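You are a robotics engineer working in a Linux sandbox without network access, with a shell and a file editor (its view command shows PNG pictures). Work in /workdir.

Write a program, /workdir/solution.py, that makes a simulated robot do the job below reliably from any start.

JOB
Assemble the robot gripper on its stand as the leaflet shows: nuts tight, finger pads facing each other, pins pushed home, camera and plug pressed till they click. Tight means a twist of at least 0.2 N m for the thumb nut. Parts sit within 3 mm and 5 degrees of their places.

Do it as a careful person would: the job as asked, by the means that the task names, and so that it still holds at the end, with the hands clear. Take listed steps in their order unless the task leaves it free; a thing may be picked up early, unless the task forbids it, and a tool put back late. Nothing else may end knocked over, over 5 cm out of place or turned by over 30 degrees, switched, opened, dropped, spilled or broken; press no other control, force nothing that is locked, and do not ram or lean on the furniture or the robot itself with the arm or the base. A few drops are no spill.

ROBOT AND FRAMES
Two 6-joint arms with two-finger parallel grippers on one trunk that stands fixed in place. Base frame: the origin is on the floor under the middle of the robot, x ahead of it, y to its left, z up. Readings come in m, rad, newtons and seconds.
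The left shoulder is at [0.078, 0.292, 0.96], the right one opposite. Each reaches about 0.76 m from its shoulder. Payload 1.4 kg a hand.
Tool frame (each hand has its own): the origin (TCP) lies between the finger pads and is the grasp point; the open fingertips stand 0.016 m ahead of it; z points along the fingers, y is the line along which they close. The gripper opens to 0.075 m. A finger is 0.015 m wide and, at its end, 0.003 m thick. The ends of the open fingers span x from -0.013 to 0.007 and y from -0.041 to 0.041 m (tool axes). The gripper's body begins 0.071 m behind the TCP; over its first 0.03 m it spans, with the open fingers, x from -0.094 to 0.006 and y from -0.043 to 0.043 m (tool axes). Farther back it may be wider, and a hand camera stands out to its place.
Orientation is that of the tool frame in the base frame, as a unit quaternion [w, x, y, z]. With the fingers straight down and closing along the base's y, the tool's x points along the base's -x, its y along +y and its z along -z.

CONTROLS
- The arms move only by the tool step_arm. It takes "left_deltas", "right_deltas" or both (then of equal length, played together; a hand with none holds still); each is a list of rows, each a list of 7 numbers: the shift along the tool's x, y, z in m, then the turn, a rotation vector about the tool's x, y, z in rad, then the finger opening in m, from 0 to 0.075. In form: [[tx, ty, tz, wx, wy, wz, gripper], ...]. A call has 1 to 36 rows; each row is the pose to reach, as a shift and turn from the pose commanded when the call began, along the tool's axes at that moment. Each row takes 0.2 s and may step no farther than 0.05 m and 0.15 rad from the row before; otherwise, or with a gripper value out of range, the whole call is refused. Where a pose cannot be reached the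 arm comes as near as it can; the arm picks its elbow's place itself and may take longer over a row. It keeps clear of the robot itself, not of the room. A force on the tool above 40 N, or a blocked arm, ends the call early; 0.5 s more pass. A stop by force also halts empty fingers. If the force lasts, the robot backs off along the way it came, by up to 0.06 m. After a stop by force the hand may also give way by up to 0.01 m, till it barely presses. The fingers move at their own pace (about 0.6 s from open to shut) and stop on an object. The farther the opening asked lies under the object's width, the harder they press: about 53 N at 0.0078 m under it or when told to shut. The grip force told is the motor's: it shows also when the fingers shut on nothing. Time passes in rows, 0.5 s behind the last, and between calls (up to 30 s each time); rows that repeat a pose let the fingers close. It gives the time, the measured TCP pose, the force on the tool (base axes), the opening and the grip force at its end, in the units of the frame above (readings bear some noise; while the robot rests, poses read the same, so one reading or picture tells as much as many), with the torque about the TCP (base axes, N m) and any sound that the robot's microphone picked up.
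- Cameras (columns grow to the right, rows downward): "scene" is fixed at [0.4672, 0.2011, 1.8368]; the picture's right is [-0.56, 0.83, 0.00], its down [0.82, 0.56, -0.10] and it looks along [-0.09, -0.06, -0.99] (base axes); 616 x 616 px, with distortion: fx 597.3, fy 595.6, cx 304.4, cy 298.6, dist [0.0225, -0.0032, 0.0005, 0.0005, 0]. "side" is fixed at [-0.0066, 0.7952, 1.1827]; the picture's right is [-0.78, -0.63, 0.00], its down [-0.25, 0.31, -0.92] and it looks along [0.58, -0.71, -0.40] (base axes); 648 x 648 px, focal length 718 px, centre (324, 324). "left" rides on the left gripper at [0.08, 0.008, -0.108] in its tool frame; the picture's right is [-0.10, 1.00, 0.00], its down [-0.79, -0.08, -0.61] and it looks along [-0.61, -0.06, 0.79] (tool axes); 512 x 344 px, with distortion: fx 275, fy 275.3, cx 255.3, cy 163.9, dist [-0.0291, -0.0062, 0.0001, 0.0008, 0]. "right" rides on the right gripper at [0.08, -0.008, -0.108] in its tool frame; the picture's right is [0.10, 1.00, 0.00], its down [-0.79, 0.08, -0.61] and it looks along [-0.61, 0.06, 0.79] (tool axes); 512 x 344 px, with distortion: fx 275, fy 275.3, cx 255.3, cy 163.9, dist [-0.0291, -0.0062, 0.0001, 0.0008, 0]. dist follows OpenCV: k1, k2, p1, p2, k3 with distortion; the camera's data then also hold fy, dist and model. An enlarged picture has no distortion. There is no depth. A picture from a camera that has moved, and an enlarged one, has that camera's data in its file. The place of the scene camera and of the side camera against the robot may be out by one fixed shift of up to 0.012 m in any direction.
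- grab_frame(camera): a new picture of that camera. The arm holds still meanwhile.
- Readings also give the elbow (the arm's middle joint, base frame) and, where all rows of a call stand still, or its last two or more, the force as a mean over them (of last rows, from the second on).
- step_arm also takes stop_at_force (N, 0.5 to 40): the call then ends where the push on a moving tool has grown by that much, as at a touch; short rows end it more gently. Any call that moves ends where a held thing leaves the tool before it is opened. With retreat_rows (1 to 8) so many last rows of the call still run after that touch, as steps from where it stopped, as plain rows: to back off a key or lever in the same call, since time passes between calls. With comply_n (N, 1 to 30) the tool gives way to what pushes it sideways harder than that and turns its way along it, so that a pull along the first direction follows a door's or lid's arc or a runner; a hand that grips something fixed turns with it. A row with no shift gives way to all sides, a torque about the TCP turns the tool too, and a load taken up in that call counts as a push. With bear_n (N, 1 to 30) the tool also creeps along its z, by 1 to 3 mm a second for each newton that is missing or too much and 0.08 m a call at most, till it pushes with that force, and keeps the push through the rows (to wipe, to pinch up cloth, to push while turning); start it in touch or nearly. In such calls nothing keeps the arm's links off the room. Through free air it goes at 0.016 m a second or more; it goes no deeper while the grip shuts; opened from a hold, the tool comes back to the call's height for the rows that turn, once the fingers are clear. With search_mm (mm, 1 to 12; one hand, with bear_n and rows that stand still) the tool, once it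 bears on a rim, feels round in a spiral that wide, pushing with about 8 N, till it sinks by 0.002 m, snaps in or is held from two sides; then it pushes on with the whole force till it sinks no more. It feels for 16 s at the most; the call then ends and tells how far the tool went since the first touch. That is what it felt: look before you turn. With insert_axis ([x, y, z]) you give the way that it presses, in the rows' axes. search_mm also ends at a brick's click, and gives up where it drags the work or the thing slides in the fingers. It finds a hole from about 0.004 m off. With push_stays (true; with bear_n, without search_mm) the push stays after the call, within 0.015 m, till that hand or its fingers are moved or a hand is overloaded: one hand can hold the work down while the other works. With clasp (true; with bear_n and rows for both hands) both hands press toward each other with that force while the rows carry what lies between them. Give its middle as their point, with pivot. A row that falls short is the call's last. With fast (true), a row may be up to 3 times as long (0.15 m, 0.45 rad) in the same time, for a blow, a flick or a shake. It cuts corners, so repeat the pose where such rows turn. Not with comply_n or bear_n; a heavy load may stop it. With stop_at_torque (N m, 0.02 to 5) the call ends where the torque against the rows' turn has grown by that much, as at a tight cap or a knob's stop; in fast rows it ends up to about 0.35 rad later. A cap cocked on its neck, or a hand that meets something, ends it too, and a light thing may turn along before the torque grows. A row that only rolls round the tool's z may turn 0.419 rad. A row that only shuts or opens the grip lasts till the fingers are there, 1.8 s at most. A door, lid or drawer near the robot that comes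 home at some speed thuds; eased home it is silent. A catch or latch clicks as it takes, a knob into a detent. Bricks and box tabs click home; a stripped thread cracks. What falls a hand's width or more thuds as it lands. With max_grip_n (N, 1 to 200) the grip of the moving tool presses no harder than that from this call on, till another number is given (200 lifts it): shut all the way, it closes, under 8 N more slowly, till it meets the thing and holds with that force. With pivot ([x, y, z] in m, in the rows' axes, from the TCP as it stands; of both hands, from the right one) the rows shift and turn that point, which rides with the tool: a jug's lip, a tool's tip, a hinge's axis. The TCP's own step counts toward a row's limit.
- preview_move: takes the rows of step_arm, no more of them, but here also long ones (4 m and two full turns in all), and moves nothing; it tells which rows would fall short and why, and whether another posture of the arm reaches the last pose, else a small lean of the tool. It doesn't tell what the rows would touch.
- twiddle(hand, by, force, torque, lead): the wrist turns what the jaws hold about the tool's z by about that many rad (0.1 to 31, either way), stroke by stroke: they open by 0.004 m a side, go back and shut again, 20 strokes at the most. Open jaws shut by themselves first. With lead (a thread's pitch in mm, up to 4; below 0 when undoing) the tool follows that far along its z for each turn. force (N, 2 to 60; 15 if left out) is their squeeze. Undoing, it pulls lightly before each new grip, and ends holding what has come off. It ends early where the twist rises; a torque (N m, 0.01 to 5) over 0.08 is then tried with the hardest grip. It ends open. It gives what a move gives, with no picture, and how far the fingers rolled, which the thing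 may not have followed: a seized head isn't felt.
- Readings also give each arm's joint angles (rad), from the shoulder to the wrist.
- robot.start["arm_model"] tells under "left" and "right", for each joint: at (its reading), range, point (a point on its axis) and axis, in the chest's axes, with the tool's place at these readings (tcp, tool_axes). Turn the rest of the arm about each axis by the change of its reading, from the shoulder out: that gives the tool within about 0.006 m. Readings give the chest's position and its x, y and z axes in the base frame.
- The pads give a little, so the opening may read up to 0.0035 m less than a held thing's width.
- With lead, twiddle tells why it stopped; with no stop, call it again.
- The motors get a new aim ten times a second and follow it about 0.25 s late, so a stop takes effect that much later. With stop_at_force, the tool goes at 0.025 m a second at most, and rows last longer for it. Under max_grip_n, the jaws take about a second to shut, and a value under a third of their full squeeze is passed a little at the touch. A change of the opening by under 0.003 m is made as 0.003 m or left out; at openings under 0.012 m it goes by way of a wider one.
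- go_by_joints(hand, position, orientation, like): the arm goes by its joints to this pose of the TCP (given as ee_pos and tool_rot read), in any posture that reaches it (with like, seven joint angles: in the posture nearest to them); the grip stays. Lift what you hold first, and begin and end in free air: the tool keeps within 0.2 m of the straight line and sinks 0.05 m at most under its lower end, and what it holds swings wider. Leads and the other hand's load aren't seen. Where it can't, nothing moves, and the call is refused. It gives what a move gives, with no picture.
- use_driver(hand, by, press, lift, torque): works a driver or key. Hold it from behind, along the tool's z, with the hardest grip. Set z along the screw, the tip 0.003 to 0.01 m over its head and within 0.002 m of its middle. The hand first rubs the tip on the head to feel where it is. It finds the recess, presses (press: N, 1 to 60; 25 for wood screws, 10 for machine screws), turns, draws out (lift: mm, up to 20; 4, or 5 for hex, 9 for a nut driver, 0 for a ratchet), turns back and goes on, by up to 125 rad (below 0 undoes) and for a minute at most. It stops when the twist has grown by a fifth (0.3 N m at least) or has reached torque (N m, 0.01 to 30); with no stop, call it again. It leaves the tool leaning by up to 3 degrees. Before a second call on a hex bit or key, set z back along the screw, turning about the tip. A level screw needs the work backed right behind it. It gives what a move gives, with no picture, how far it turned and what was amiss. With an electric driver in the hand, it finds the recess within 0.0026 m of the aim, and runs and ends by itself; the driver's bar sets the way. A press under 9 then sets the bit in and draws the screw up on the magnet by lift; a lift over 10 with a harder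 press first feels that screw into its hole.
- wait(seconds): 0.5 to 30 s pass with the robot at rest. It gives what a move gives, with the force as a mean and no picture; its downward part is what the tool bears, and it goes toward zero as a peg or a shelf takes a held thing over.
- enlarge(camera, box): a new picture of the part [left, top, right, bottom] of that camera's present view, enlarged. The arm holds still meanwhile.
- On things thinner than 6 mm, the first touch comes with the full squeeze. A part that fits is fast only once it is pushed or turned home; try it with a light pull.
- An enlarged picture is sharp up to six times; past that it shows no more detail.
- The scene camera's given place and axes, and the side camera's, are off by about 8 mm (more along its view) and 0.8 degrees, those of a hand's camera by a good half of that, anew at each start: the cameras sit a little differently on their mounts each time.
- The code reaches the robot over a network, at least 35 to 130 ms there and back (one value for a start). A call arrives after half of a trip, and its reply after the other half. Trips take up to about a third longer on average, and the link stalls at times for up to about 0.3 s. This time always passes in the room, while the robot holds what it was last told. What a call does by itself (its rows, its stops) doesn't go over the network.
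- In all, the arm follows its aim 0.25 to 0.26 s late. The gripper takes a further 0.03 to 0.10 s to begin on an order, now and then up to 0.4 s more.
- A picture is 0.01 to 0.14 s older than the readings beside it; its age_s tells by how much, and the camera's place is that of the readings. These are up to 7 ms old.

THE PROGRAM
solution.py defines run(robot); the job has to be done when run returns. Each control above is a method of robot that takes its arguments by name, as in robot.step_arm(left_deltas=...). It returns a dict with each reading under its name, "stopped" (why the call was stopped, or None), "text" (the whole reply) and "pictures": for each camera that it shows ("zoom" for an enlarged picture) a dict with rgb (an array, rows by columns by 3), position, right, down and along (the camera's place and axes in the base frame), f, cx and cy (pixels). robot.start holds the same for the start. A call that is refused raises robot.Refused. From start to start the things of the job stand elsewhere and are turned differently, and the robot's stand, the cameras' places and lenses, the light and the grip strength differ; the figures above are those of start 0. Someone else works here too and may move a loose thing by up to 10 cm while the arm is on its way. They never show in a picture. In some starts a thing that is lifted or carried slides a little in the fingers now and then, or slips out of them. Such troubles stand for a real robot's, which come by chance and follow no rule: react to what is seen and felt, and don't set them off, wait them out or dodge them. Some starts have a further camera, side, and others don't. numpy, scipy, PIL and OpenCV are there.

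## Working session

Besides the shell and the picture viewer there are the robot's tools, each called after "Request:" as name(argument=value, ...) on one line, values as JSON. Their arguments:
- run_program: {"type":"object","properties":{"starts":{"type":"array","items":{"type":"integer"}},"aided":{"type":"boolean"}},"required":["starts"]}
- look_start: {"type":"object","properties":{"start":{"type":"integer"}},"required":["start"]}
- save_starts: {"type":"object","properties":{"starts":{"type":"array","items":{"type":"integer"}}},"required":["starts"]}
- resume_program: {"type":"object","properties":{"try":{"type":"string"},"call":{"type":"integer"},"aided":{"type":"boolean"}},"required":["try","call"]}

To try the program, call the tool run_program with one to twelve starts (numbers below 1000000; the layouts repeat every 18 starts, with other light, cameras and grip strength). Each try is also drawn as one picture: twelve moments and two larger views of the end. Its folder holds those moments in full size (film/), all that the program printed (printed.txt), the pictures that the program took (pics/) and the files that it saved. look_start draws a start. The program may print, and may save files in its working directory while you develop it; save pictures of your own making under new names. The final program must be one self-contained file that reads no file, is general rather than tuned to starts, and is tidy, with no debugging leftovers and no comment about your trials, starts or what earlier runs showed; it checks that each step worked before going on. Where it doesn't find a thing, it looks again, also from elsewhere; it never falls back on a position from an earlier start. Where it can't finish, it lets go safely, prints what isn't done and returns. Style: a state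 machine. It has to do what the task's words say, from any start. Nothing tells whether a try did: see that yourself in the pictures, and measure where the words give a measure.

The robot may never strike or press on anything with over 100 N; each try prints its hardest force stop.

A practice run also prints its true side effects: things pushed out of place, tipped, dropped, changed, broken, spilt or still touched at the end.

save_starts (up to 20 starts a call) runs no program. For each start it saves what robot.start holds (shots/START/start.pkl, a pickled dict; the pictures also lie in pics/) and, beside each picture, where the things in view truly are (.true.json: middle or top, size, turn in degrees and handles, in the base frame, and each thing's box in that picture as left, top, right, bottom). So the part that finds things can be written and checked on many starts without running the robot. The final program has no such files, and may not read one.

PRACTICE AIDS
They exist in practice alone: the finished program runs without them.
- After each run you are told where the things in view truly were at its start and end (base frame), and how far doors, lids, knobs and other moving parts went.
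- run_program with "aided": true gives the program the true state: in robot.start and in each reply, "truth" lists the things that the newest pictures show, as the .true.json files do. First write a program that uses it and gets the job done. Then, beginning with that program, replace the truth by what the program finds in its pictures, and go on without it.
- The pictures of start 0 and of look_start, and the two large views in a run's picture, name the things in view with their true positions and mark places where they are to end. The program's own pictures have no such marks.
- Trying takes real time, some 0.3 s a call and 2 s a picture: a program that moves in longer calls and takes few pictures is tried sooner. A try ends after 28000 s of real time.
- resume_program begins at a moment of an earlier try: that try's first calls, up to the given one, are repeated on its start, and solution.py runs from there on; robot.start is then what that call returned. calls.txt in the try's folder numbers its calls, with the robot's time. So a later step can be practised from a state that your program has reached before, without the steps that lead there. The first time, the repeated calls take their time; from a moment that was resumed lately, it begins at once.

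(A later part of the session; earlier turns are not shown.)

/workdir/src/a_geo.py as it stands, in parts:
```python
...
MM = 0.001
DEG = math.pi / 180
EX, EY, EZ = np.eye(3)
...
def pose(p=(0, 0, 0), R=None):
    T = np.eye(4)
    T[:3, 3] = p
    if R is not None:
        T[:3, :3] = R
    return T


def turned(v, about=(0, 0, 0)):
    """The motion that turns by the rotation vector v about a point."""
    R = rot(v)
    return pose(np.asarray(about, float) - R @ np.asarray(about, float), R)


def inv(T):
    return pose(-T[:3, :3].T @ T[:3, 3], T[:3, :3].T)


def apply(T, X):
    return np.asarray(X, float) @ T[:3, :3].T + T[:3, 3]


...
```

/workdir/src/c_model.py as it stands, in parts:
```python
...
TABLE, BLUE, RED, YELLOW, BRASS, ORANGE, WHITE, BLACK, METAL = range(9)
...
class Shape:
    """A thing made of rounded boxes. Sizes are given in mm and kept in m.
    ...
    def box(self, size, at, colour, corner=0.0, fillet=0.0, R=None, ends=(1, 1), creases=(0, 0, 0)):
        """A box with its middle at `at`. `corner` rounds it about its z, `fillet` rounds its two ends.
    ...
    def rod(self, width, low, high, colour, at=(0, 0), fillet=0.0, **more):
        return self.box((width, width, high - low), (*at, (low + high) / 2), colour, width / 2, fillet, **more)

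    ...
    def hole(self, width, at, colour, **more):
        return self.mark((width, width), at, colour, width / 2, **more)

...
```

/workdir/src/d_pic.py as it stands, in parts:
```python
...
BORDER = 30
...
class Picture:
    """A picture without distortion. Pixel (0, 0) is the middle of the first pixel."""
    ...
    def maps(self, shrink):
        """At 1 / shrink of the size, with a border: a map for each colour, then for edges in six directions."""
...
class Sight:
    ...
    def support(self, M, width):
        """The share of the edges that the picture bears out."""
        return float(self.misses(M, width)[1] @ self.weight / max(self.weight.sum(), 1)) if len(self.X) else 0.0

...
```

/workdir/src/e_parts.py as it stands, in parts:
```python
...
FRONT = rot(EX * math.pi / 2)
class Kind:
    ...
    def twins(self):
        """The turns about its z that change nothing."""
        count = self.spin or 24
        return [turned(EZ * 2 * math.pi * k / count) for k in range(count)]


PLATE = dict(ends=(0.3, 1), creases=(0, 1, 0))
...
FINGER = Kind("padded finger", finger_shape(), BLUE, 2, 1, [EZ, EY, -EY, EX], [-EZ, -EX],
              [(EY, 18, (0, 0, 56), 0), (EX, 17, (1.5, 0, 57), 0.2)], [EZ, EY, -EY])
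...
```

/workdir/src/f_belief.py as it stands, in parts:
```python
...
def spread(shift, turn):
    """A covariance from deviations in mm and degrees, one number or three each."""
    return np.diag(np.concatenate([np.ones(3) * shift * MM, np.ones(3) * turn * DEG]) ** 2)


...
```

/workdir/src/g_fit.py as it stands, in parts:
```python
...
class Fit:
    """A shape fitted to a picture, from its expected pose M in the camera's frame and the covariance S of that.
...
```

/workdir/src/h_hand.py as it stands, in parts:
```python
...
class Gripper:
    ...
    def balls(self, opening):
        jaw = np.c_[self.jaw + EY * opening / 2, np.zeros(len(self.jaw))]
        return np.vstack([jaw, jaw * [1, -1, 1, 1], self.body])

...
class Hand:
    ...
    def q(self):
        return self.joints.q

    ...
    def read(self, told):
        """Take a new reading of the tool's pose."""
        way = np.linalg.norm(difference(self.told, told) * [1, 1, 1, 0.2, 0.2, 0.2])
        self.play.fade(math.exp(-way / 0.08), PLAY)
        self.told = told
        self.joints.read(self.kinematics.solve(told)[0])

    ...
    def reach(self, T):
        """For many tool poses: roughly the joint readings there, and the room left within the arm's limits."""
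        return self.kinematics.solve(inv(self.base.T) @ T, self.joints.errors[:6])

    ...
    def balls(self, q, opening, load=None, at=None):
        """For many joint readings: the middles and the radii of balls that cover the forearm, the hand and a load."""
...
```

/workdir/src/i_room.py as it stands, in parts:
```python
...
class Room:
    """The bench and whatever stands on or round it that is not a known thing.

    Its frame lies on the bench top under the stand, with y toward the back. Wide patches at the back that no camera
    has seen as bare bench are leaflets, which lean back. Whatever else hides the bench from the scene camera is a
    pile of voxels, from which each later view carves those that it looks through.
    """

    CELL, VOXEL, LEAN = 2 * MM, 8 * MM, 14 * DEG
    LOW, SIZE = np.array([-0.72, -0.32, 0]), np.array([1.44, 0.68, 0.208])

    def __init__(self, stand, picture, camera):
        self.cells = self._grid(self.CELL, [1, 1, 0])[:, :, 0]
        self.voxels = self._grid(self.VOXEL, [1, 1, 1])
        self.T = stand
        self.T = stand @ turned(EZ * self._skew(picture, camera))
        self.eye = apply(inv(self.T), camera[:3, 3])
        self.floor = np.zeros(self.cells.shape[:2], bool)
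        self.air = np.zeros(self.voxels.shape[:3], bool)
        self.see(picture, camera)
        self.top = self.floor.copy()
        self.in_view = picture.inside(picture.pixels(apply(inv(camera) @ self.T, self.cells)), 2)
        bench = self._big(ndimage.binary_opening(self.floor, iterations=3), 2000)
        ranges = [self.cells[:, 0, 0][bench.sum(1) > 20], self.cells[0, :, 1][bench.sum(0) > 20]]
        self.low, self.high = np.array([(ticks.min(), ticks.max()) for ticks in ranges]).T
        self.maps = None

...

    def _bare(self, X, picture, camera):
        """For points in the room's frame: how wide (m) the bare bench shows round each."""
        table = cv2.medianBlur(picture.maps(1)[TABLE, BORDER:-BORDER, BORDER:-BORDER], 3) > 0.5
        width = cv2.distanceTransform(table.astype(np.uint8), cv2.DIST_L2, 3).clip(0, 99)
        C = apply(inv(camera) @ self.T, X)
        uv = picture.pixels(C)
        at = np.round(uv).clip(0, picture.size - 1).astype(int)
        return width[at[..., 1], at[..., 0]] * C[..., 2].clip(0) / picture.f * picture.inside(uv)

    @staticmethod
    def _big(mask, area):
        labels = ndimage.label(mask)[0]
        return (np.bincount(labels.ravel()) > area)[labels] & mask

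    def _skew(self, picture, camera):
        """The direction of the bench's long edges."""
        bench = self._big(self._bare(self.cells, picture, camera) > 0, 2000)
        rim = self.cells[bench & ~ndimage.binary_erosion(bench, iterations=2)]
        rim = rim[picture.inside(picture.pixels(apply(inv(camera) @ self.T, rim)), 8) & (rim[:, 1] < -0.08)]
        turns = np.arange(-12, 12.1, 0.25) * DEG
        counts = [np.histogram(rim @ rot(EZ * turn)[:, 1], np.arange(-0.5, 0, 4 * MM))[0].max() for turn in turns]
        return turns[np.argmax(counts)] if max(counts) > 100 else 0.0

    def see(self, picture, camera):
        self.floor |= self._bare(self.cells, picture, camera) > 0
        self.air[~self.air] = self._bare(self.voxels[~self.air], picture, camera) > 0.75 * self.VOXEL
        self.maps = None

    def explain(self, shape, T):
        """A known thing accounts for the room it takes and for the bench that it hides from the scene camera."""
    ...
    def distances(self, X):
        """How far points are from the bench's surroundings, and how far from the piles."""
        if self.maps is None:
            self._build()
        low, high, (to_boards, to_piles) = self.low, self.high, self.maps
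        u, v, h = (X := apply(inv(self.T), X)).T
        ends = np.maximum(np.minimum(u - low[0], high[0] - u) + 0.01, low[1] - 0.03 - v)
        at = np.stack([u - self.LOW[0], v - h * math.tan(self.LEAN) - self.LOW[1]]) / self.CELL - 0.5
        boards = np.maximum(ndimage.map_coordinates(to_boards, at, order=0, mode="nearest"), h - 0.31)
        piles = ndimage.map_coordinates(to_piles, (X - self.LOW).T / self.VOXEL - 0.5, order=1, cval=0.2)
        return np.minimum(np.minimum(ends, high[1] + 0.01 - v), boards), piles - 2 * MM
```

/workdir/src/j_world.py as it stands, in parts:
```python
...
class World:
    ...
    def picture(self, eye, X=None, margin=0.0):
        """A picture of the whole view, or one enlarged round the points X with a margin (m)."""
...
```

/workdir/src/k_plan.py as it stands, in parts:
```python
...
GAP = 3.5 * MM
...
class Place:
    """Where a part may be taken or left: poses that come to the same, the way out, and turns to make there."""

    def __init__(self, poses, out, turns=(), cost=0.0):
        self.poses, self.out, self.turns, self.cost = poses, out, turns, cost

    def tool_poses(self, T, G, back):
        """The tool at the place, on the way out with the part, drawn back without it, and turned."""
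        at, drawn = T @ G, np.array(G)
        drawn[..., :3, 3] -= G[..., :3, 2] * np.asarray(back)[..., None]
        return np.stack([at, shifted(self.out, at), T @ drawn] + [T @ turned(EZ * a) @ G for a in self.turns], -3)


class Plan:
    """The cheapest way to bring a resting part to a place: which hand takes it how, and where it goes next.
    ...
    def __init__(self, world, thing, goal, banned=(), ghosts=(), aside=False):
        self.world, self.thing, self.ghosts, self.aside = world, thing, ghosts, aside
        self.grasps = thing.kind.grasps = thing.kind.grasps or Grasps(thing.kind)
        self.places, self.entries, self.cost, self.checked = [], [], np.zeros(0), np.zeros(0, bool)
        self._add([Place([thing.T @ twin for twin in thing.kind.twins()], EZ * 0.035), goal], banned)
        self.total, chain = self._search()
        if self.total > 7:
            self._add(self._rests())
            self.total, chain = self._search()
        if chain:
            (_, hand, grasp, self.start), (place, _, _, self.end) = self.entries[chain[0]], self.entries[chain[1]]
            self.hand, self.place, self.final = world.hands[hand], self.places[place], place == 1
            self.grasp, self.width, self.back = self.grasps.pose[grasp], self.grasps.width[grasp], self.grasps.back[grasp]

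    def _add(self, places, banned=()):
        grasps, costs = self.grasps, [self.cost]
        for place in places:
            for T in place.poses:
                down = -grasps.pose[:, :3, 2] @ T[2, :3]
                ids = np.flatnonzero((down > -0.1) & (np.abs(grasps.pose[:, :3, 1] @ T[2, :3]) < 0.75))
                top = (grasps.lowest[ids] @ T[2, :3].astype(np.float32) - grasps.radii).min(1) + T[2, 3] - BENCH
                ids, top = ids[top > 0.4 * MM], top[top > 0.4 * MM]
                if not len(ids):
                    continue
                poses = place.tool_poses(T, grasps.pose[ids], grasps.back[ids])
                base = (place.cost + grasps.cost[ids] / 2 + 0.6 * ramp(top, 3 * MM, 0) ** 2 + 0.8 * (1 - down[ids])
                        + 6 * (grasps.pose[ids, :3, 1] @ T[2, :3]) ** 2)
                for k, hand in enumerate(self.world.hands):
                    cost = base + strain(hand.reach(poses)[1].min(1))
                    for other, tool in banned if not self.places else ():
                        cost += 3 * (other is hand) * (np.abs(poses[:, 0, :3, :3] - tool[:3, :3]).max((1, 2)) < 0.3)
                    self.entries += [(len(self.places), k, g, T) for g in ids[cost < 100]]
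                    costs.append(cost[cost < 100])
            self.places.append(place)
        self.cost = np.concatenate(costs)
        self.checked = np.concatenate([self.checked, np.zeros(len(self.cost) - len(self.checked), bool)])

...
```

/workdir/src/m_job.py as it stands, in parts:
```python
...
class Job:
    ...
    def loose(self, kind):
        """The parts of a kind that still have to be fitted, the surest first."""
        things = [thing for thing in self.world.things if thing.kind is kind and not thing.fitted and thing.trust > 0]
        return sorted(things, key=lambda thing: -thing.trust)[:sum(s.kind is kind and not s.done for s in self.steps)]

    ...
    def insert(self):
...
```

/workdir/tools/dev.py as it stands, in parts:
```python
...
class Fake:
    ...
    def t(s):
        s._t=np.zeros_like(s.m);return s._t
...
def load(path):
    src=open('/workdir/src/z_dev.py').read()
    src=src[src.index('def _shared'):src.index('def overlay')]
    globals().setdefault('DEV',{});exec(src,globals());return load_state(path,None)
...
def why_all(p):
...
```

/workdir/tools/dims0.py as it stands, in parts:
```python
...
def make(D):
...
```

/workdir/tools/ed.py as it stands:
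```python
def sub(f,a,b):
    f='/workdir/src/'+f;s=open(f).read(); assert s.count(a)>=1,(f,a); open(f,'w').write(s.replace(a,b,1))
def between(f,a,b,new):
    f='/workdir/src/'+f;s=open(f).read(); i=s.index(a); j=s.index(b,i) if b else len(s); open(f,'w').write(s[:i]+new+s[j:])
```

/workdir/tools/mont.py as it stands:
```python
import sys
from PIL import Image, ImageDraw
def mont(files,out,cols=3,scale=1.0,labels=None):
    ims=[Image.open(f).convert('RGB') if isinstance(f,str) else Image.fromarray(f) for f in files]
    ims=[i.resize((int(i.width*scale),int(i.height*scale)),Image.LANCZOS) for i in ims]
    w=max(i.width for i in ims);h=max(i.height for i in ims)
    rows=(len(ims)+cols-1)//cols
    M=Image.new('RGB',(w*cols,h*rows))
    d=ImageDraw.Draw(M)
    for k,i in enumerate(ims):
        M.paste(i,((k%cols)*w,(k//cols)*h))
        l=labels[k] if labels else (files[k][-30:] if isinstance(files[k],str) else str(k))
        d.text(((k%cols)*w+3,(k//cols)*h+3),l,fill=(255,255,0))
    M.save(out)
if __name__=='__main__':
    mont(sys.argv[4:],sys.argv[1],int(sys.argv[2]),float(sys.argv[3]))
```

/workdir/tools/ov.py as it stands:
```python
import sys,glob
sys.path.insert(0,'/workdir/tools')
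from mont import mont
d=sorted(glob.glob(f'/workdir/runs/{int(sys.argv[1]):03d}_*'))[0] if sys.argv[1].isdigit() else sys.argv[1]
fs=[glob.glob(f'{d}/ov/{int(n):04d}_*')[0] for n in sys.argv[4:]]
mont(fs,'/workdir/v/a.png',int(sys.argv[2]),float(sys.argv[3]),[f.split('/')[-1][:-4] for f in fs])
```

View /workdir/v/a.png

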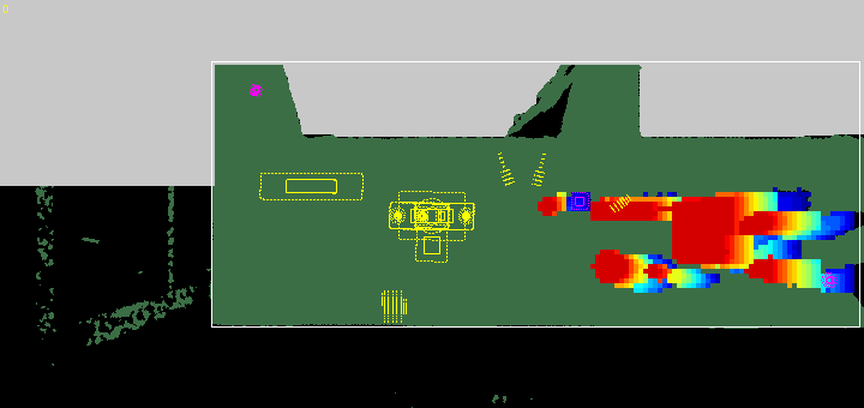

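```bash
cd /workdir && export OMP_NUM_THREADS=1 OPENBLAS_NUM_THREADS=1 && cat > /tmp/a.py <<'EOF'
exec(open('tools/dev.py').read())
job=load(glob.glob('runs/022*/ck_574*')[0]);w=job.world
step=job.steps[7];t=job.loose(FINGER)[0];T0=t.T.copy()
for a in (0,15,30):
    t.local=turned(EZ*a*DEG,t.middle)@T0
    p=Plan(w,t,step.place());why_all(p)
    ids=np.array([k for k,e in enumerate(p.entries) if e[0]==0]);k=ids[p.cost[ids].argmin()]
    place,hand,grasp,T=p.entries[k];h=w.hands[hand];g=p.grasps
    poses=p.places[place].tool_poses(T,g.pose[grasp],g.back[grasp]);q,room=h.reach(poses)
    X,r=h.balls(q,g.width[grasp]+2*GAP,at=poses)
    d=w.room.distances(X[0])[0]-r;o=np.argsort(d)[:3];print(o-len(r),d[o]*1e3,apply(inv(w.room.T),X[0][o]),q[0])
print(w.room.air.mean())
EOF
python3 /tmp/a.py; ls runs/012*/pics | grep -v json | grep -v zoom | tr '\n' ' '
```

```text
  n 15 ok 0    pl0 left cost 1032.3 g 0.0 z [ 0.74 -0.23 -0.64] room 0.60 hard -26.0 room pile 148.0 top 40.9
  n 185 ok 185    pl1 left cost 0.0 g 0.0 z [-0.   -0.34 -0.94] room 0.32 hard 14.5 padded finger pile 98.3 top 152.2
[-10  -1 -11] [-16.  -4.   0.] [[-0.365  0.168  0.11 ]
 [-0.329  0.14   0.227]
 [-0.339  0.067  0.065]] [-0.251  1.146  1.062  0.1    1.148 -0.418]
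  n 15 ok 5    pl0 left cost 7.7 g 0.0 z [ 0.65 -0.03 -0.76] room 0.31 hard 0.0 room pile 148.0 top 42.6
  n 185 ok 185    pl1 left cost 0.0 g 0.0 z [-0.   -0.34 -0.94] room 0.32 hard 14.5 padded finger pile 98.3 top 152.2
[ -10 -114   -9] [ 0.    12.889 14.   ] [[-0.351  0.161  0.12 ]
 [-0.247  0.228  0.172]
 [-0.239  0.156  0.119]] [-0.194  1.231  0.803  0.383  1.414 -0.221]
  n 15 ok 9    pl0 left cost 1.0 g 0.7 z [ 0.85  0.18 -0.49] room 1.03 hard 5.9 room pile 148.0 top 18.6
  n 185 ok 185    pl1 left cost 0.0 g 0.0 z [-0.   -0.34 -0.94] room 0.32 hard 14.5 padded finger pile 98.3 top 152.2
[ -9 -89 -88] [ 5.889 16.541 17.361] [[-0.222  0.147  0.101]
 [-0.238  0.165  0.125]
 [-0.239  0.17   0.136]] [-0.154  1.017  1.472 -0.432  1.621 -0.013]
0.2619532428355958
000_left.png 000_right.png 000_scene.png 000_side.png 004_scene.png 057_left.png 075_left.png 084_left.png 097_right.png 114_right.png 125_right.png 
```

```bash
cd /workdir && python3 -c "
import sys;sys.path.insert(0,'tools')
from mont import mont
from PIL import Image;import numpy as np
d='runs/012_start0/pics/'
s=np.array(Image.open(d+'004_scene.png').crop((0,60,256,320)).resize((339,344)))
mont([s]+[d+n for n in ('097_right.png','114_right.png','125_right.png')],'v/a.png',2,1)"
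```

```text
(no output)
```

View /workdir/v/a.png

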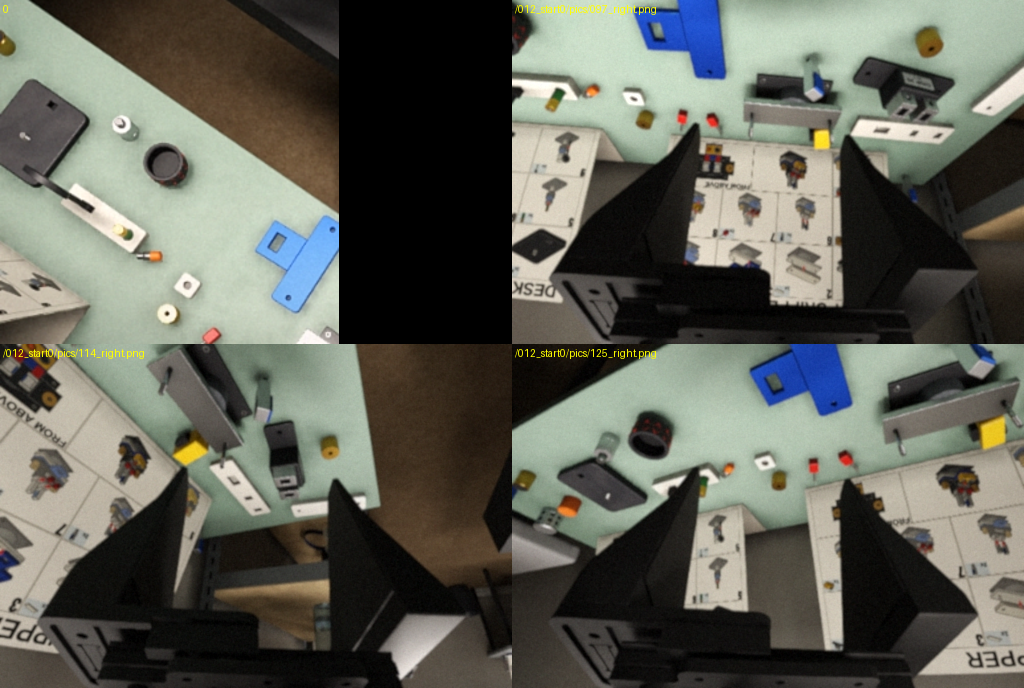

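```bash
cd /workdir && export OMP_NUM_THREADS=1 OPENBLAS_NUM_THREADS=1 && python3 - <<'EOF'
import sys;sys.path.insert(0,'tools')
from ed import *
sub('i_room.py','''    pile of voxels, from which each later view carves those that it looks through.
''','''    pile of voxels, from which each later view carves those that it looks through. Only dark piles count as tall.
''')
sub('i_room.py','''        self.air = np.zeros(self.voxels.shape[:3], bool)
''','''        self.dark = self._width(self.voxels, picture, camera, self._light(picture, 0.7)) < 0.5 * self.VOXEL
        self.air = ~self.dark & (self.voxels[..., 2] > 0.075)
''')
between('i_room.py','    def _bare(self','        C = apply(inv(camera) @ self.T, X)\n        uv','''    @staticmethod
    def _light(picture, share):
        return picture.rgb.max(2) > share * picture.table[2]

    def _width(self, X, picture, camera, mask=None):
        """For points in the room's frame: how wide (m) the bare bench, or a mask, shows round each."""
        if mask is None:
            mask = cv2.medianBlur(picture.maps(1)[TABLE, BORDER:-BORDER, BORDER:-BORDER], 3) > 0.5
        width = cv2.distanceTransform(mask.astype(np.uint8), cv2.DIST_L2, 3).clip(0, 99)
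''')
s=open('src/i_room.py').read().replace('self._bare(','self._width(');open('src/i_room.py','w').write(s)
sub('i_room.py','''> 0.75 * self.VOXEL
''','''> 0.75 * self.VOXEL
        high = ~self.air & (self.voxels[..., 2] > 0.05)
        self.air[high] = self._width(self.voxels[high], picture, camera, self._light(picture, 0.7)) > 0.75 * self.VOXEL
''')
sub('i_room.py','''        self.dark = self._width(self.voxels, picture, camera, self._light(picture, 0.7)) < 0.5 * self.VOXEL
        self.air = ~self.dark & (self.voxels[..., 2] > 0.075)
''','''        self.air = np.zeros(self.voxels.shape[:3], bool)
''')
sub('i_room.py','high = ~self.air & (self.voxels[..., 2] > 0.05)','high = ~self.air & (self.voxels[..., 2] > 0.065)')
sub('i_room.py','high[0] - u) + 0.01','high[0] - u) + 0.018')
# skewed grasps
sub('k_plan.py','''    """Where a part may be taken or left: poses that come to the same, the way out, and turns to make there."""

    def __init__(self, poses, out, turns=(), cost=0.0):
        self.poses, self.out, self.turns, self.cost = poses, out, turns, cost
''','''    """Where a part may be taken or left: poses that come to the same, the way out, turns to make there, costs."""

    def __init__(self, poses, out, turns=(), cost=0.0):
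        self.poses, self.out, self.turns, self.costs = poses, out, turns, np.broadcast_to(cost, len(poses))
''')
sub('k_plan.py','            for T in place.poses:','            for T, extra in zip(place.poses, place.costs):')
sub('k_plan.py','base = (place.cost + grasps','base = (extra + grasps')
sub('k_plan.py','''        self._add([Place([thing.T @ twin for twin in thing.kind.twins()], EZ * 0.035), goal], banned)
''','''        skews = np.array([0] if thing.kind.spin == 0 and abs(thing.T[2, 2]) > 0.9 else [0, 8, -8, 16, -16, 28, -28])
        poses = [turned(EZ * skew * DEG, thing.middle) @ thing.T @ twin for skew in skews for twin in thing.kind.twins()]
        self._add([Place(poses, EZ * 0.035, cost=np.repeat(skews, len(poses) // len(skews)) ** 2 / 80), goal], banned)
''')
EOF
grep -hE "fit#" runs/012*/log.txt runs/017*/log.txt runs/022*/log.txt | awk '{gsub(/[0-9]+$/,"",$4);k=$4" "($3=="scene"?"scene":"hand");n[k]++;s[k]+=$6;l[k]+=$8} END{for(k in n)printf "%s %d %.2f %.2f; ",k,n[k],s[k]/n[k],l[k]/n[k]}'; echo; grep -E "holder|finger14" runs/012*/log.txt | sed 's/  */ /g' | cut -c1-70; grep -E "camera5|finger13" runs/017*/log.txt | sed 's/  */ /g' | cut -c1-70 | head -20
```

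```text
pin hand 9 0.78 0.94; holder hand 4 0.58 0.46; pin scene 2 0.79 0.96; body scene 1 0.72 0.98; camera hand 19 0.55 0.90; stand scene 1 0.77 0.88; tray hand 7 0.70 0.62; plug scene 1 0.65 0.69; body hand 32 0.69 0.85; plate scene 1 0.79 0.99; plate hand 23 0.70 0.72; finger hand 33 0.67 0.87; stand hand 48 0.73 0.72; camera scene 1 0.65 0.99; nut hand 41 0.51 0.94; jaws hand 14 0.79 0.00; finger scene 2 0.69 0.90; nut scene 3 0.60 0.77; plug hand 5 0.61 0.80; holder scene 1 0.71 0.62; bracket hand 27 0.76 1.00; tray scene 1 0.85 1.00; bracket scene 1 0.85 1.00; 
[43|44] cand scene holder 0.54 [ 0.506 -0.137] | nut 0.53 [ 0.37 -0.55
[43|44] fit#9 scene holder8 sup 0.71 like 0.62 shown 207 sur 0 z5.9 d 
[50|52] fit#15 scene finger14 sup 0.62 like 0.80 shown 246 sur 0 z5.9 
[62|61] fit#25 left holder8 sup 0.58 like 0.46 shown 208 sur 6 z5.6 d 
[67|63] fit#30 left finger14 sup 0.34 like 0.50 shown 32 sur 1 z5.8 d 
[75|69] fit#37 left holder8 sup 0.67 like 0.46 shown 207 sur 1 z5.9 d 
[86|76] fit#48 left finger14 sup 0.55 like 0.84 shown 316 sur 5 z5.9 d
[98|87] fit#58 right holder8 sup 0.54 like 0.46 shown 208 sur 1 z5.7 d
[103|89] fit#63 right finger14 sup 0.51 like 0.78 shown 223 sur 5 z5.7
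[114|96] fit#72 right finger14 sup 0.40 like 0.89 shown 315 sur 0 z5.8
[123|102] fit#79 right holder8 sup 0.55 like 0.46 shown 207 sur 1 z5.9
[127|104] holder [ 0.505 -0.137 0.726] yaw -0.4 up [ 0.01 -0. 1. ] tru
[133|9] fit#2 left finger13 sup 0.62 like 0.91 shown 256 sur 2 z3.5 d 
[135|9] fit#5 left finger13 sup 0.56 like 0.91 shown 256 sur 0 z3.5 d 
[137|10] fit#6 left finger13 sup 0.67 like 0.91 shown 231 sur 0 z3.8 d
[139|11] fit#7 left finger13 sup 0.72 like 0.89 shown 234 sur 1 z3.0 d
[141|12] fit#8 left finger13 sup 0.75 like 0.91 shown 234 sur 7 z3.1 d
[144|14] fit#9 left finger13 sup 0.70 like 0.89 shown 152 sur 0 z2.6 d
[146|19] fit#10 left finger13 sup 0.76 like 0.90 shown 152 sur 1 z3.0 
[147|19] fit#12 left finger13 sup 0.76 like 0.90 shown 152 sur 0 z3.0 
[150|21] fit#13 left finger13 sup 0.79 like 0.90 shown 152 sur 0 z3.1 
[155|25] fit#14 left finger13 sup 0.66 like 0.85 shown 256 sur 1 z3.1 
[159|38] fit#16 left camera5 sup 0.59 like 0.86 shown 277 sur 6 z3.5 d
[160|39] fit#18 left camera5 sup 0.56 like 0.86 shown 277 sur 1 z3.5 d
[163|40] fit#19 left camera5 sup 0.52 like 0.90 shown 277 sur 10 z3.5 
[167|42] fit#20 left camera5 sup 0.54 like 0.90 shown 278 sur 4 z3.6 d
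[169|44] fit#21 left camera5 sup 0.51 like 0.92 shown 291 sur 1 z3.2 d
[174|46] fit#22 left camera5 sup 0.51 like 0.92 shown 291 sur 2 z3.2 d
[177|47] fit#23 left camera5 sup 0.52 like 0.93 shown 292 sur 3 z3.2 d
[180|51] fit#24 left camera5 sup 0.64 like 0.89 shown 254 sur 0 z2.9 d
[182|54] fit#25 left camera5 sup 0.64 like 0.82 shown 251 sur 0 z3.2 d
[184|55] fit#28 left camera5 sup 0.65 like 0.82 shown 251 sur 0 z3.2 d
```

```bash
cd /workdir && n=$(grep -E "nut10" runs/017*/log.txt | sed 's/.*fit#\([0-9]*\) .*/\1/' | sed -n '2p;5p;9p' | tr '\n' ' '); python3 tools/ov.py 17 3 0.85 16 24 10 $n
```

```text
(no output)
```

View /workdir/v/a.png

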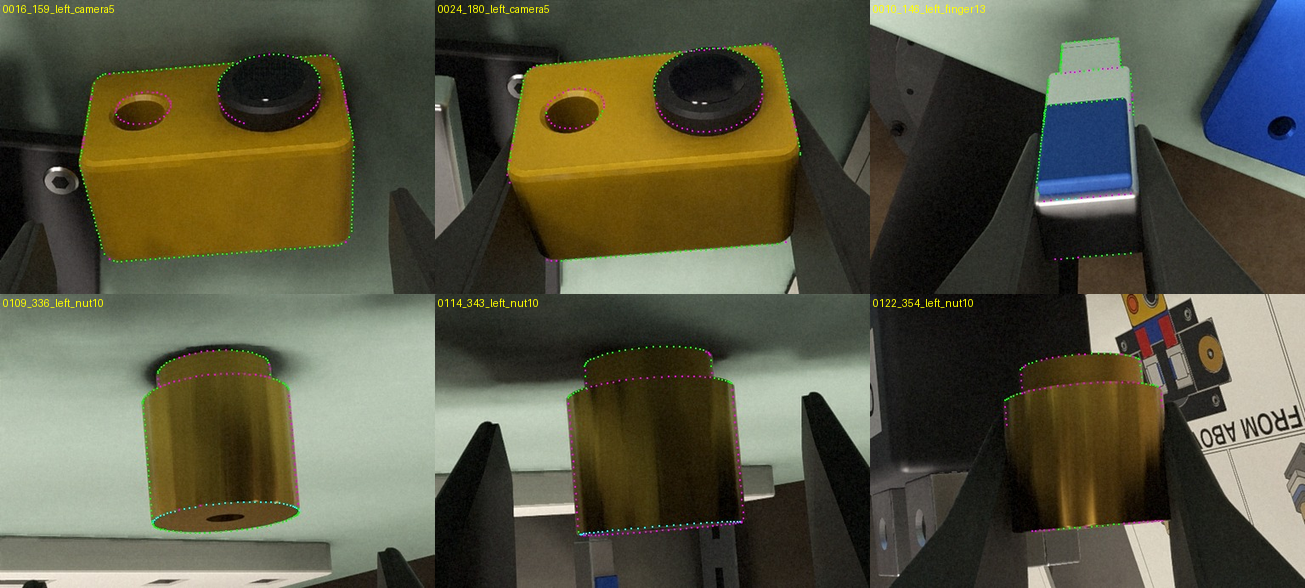

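```bash
cd /workdir && export OMP_NUM_THREADS=1 OPENBLAS_NUM_THREADS=1 && cat > tools/t_dims.py <<'EOF'
exec(open('tools/dev.py').read())
def recs(name,runs,most=14):
    o=[]
    for r in runs:
        for f in glob.glob(f'runs/{r:03d}_*/fits.pkl'):
            f=open(f,'rb')
            while True:
                try: e=pickle.load(f)
                except EOFError: break
                if e[0]==name: o.append(e)
    o=[o[int(k)] for k in np.linspace(0,len(o)-1,min(most,len(o)))];out=[]
    for _,raw,f,c,table,M,S,bl,eye,held in o:
        p=Picture(dict(rgb=raw,f=f,cx=c[0]+.5,cy=c[1]+.5,right=EX,down=EY,along=EZ,position=(0,0,0)));p.table=table
        out.append([p,M,S+spread(.25,.2),bl])
    return out
def tune(R,make,P,free,steps=(0.4,0.2)):
    def score(P):
        sh=make(**P);s=[]
        for p,M,S,bl in R:
            f=Fit(p,sh,M,S,bl);s.append(f.sight.support(f.M,max(1.2,.2*MM*f.sight.scale)) if f.shown else 0)
        return np.mean(s)
    best=score(P);print('start',round(best,3))
    for st in steps:
        for k in free:
            for d in (st,-st):
                moved_=False
                while True:
                    Q={**P,k:round(P[k]+d,2)}
                    if Q[k]<0 and P[k]>=0 or (s:=score(Q))<=best+0.001: break
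                    P,best,moved_=Q,s,True
                if moved_: break
    print(round(best,3),P)
def cam(a,b,c,r,fl,h,hx,l,lx,lz,lf,fa,fb,fc):
    shape = Shape().box((fa, fb, fc), (0, 0, -fc/2), BLACK, fillet=1.0, ends=(1, 0))
    shape.box((a, b, c), (0, 0, c/2), YELLOW, r, fl).hole(h, (hx, 0, c), YELLOW)
    return shape.rod(l, c, lz, BLACK, at=(lx, 0), fillet=lf)
def nut(a,b,c,d,fl,h):
    shape = Shape().rod(a, 0, b, BRASS, ends=(0.5, 0))
    return shape.rod(c, b, d, BRASS,fillet=fl, ends=(.5,1),creases=(0, 0.6, 0)).hole(h, (0, 0, d), BRASS)
def plug(a,b,c,d,e,f,g):
    shape = Shape().rod(a, 0, b, METAL, fillet=0.8, ends=(1, 0)).rod(c, b, d, METAL, fillet=0.3)
    return shape.rod(e, d, f, ORANGE, fillet=g, ends=(0, 1))
def holder(a,c,r,f,h): return Shape().box((a, a, c), (0, 0, c/2), WHITE, r, f, **PLATE).hole(h, (0, 0, c), WHITE)
def finger(ta,tb,tc,a,b,top,fl,px,pb,pz,ph,pf,h,hz):
    shape = Shape().box((ta, tb, tc), (0, 0, tc/2), METAL, fillet=0.6, ends=(1, 0), creases=(0.2, 0, 0.2))
    shape.hole(h, (0, -tb/2, hz), METAL, R=FRONT).hole(h, (0, tb/2, hz), METAL, R=FRONT.T)
    shape.box((a, b, top-tc), (0, 0, (top+tc)/2), METAL, fillet=fl, creases=(0.1, 0.5, 0.2))
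    return shape.box((4, pb, ph), (px, 0, pz), BLUE, fillet=pf)
def pin(a,c,top,r,f,s): return Shape().box((a, a, top-c), (0, 0, (top+c)/2), RED, r, f).rod(s, 0, c, METAL, fillet=0.8, ends=(1, 0))
runs=list(map(int,sys.argv[2:]))
J={'cam':('wrist camera',cam,dict(a=52,b=32,c=28,r=4,fl=1,h=12,hx=14,l=20,lx=-11,lz=32,lf=1,fa=24.2,fb=14.6,fc=8)),
'nut':('thumb nut',nut,dict(a=20,b=5,c=26,d=26,fl=0,h=6)),'plug':('link plug',plug,dict(a=9.9,b=9,c=15,d=19,e=13.8,f=33,g=3.4)),
'holder':('holder',holder,dict(a=28,c=10,r=4,f=.6,h=11.5)),'pin':('lock pin',pin,dict(a=15,c=30,top=52,r=2.5,f=2.5,s=4.9)),
'finger':('padded finger',finger,dict(ta=10.1,tb=13.9,tc=19.8,a=13.8,b=18.1,top=68,fl=1.2,px=7.9,pb=16.7,pz=53.5,ph=27,pf=.8,h=5.8,hz=10))}
for k in sys.argv[1].split(','):
    n,m,P=J[k];R=recs(n,runs);print(k,len(R));tune(R,m,P,list(P))
EOF
(python3 tools/t_dims.py cam,holder,pin 12 17 22 > /tmp/d1 2>&1 &); time python3 tools/t_dims.py nut,plug,finger 12 17 22; cat /tmp/d1
```

```text
nut 14
start 0.477
0.491 {'a': 20, 'b': 5, 'c': 25.8, 'd': 26, 'fl': 0.2, 'h': 6.6}
plug 6
start 0.544
0.636 {'a': 9.9, 'b': 8.4, 'c': 14.8, 'd': 19.4, 'e': 14.2, 'f': 32.8, 'g': 3.2}
finger 14
start 0.568
0.648 {'ta': 9.7, 'tb': 14.1, 'tc': 19.8, 'a': 13.8, 'b': 18.1, 'top': 68.6, 'fl': 1.2, 'px': 7.9, 'pb': 16.3, 'pz': 53.5, 'ph': 27, 'pf': 0.8, 'h': 5.8, 'hz': 10}
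real	0m22.303s
user	0m21.967s
sys	0m0.144s
```

```bash
cd /workdir; ls; wc -l src/*.py; cat /tmp/d1 | tail -60
```

```text
__pycache__
data
exp.py
pics
runs
shots
solution.py
src
start0
tools
v
    76 src/a_geo.py
    72 src/b_kin.py
   182 src/c_model.py
   245 src/d_pic.py
   125 src/e_parts.py
   159 src/f_belief.py
   151 src/g_fit.py
   228 src/h_hand.py
   120 src/i_room.py
   224 src/j_world.py
   222 src/k_plan.py
    38 src/l_steps.py
   255 src/m_job.py
    97 src/z_dev.py
  2194 total
cam 14
start 0.277
0.572 {'a': 52.2, 'b': 32.2, 'c': 25.8, 'r': 4, 'fl': 1.2, 'h': 12.4, 'hx': 14, 'l': 20, 'lx': -11, 'lz': 30.6, 'lf': 0.6, 'fa': 24.2, 'fb': 14.2, 'fc': 9.0}
holder 5
start 0.579
0.654 {'a': 28, 'c': 10.2, 'r': 4, 'f': 0.0, 'h': 10.7}
pin 11
start 0.741
0.758 {'a': 15, 'c': 29.8, 'top': 52, 'r': 2.5, 'f': 2.5, 's': 5.1}
```

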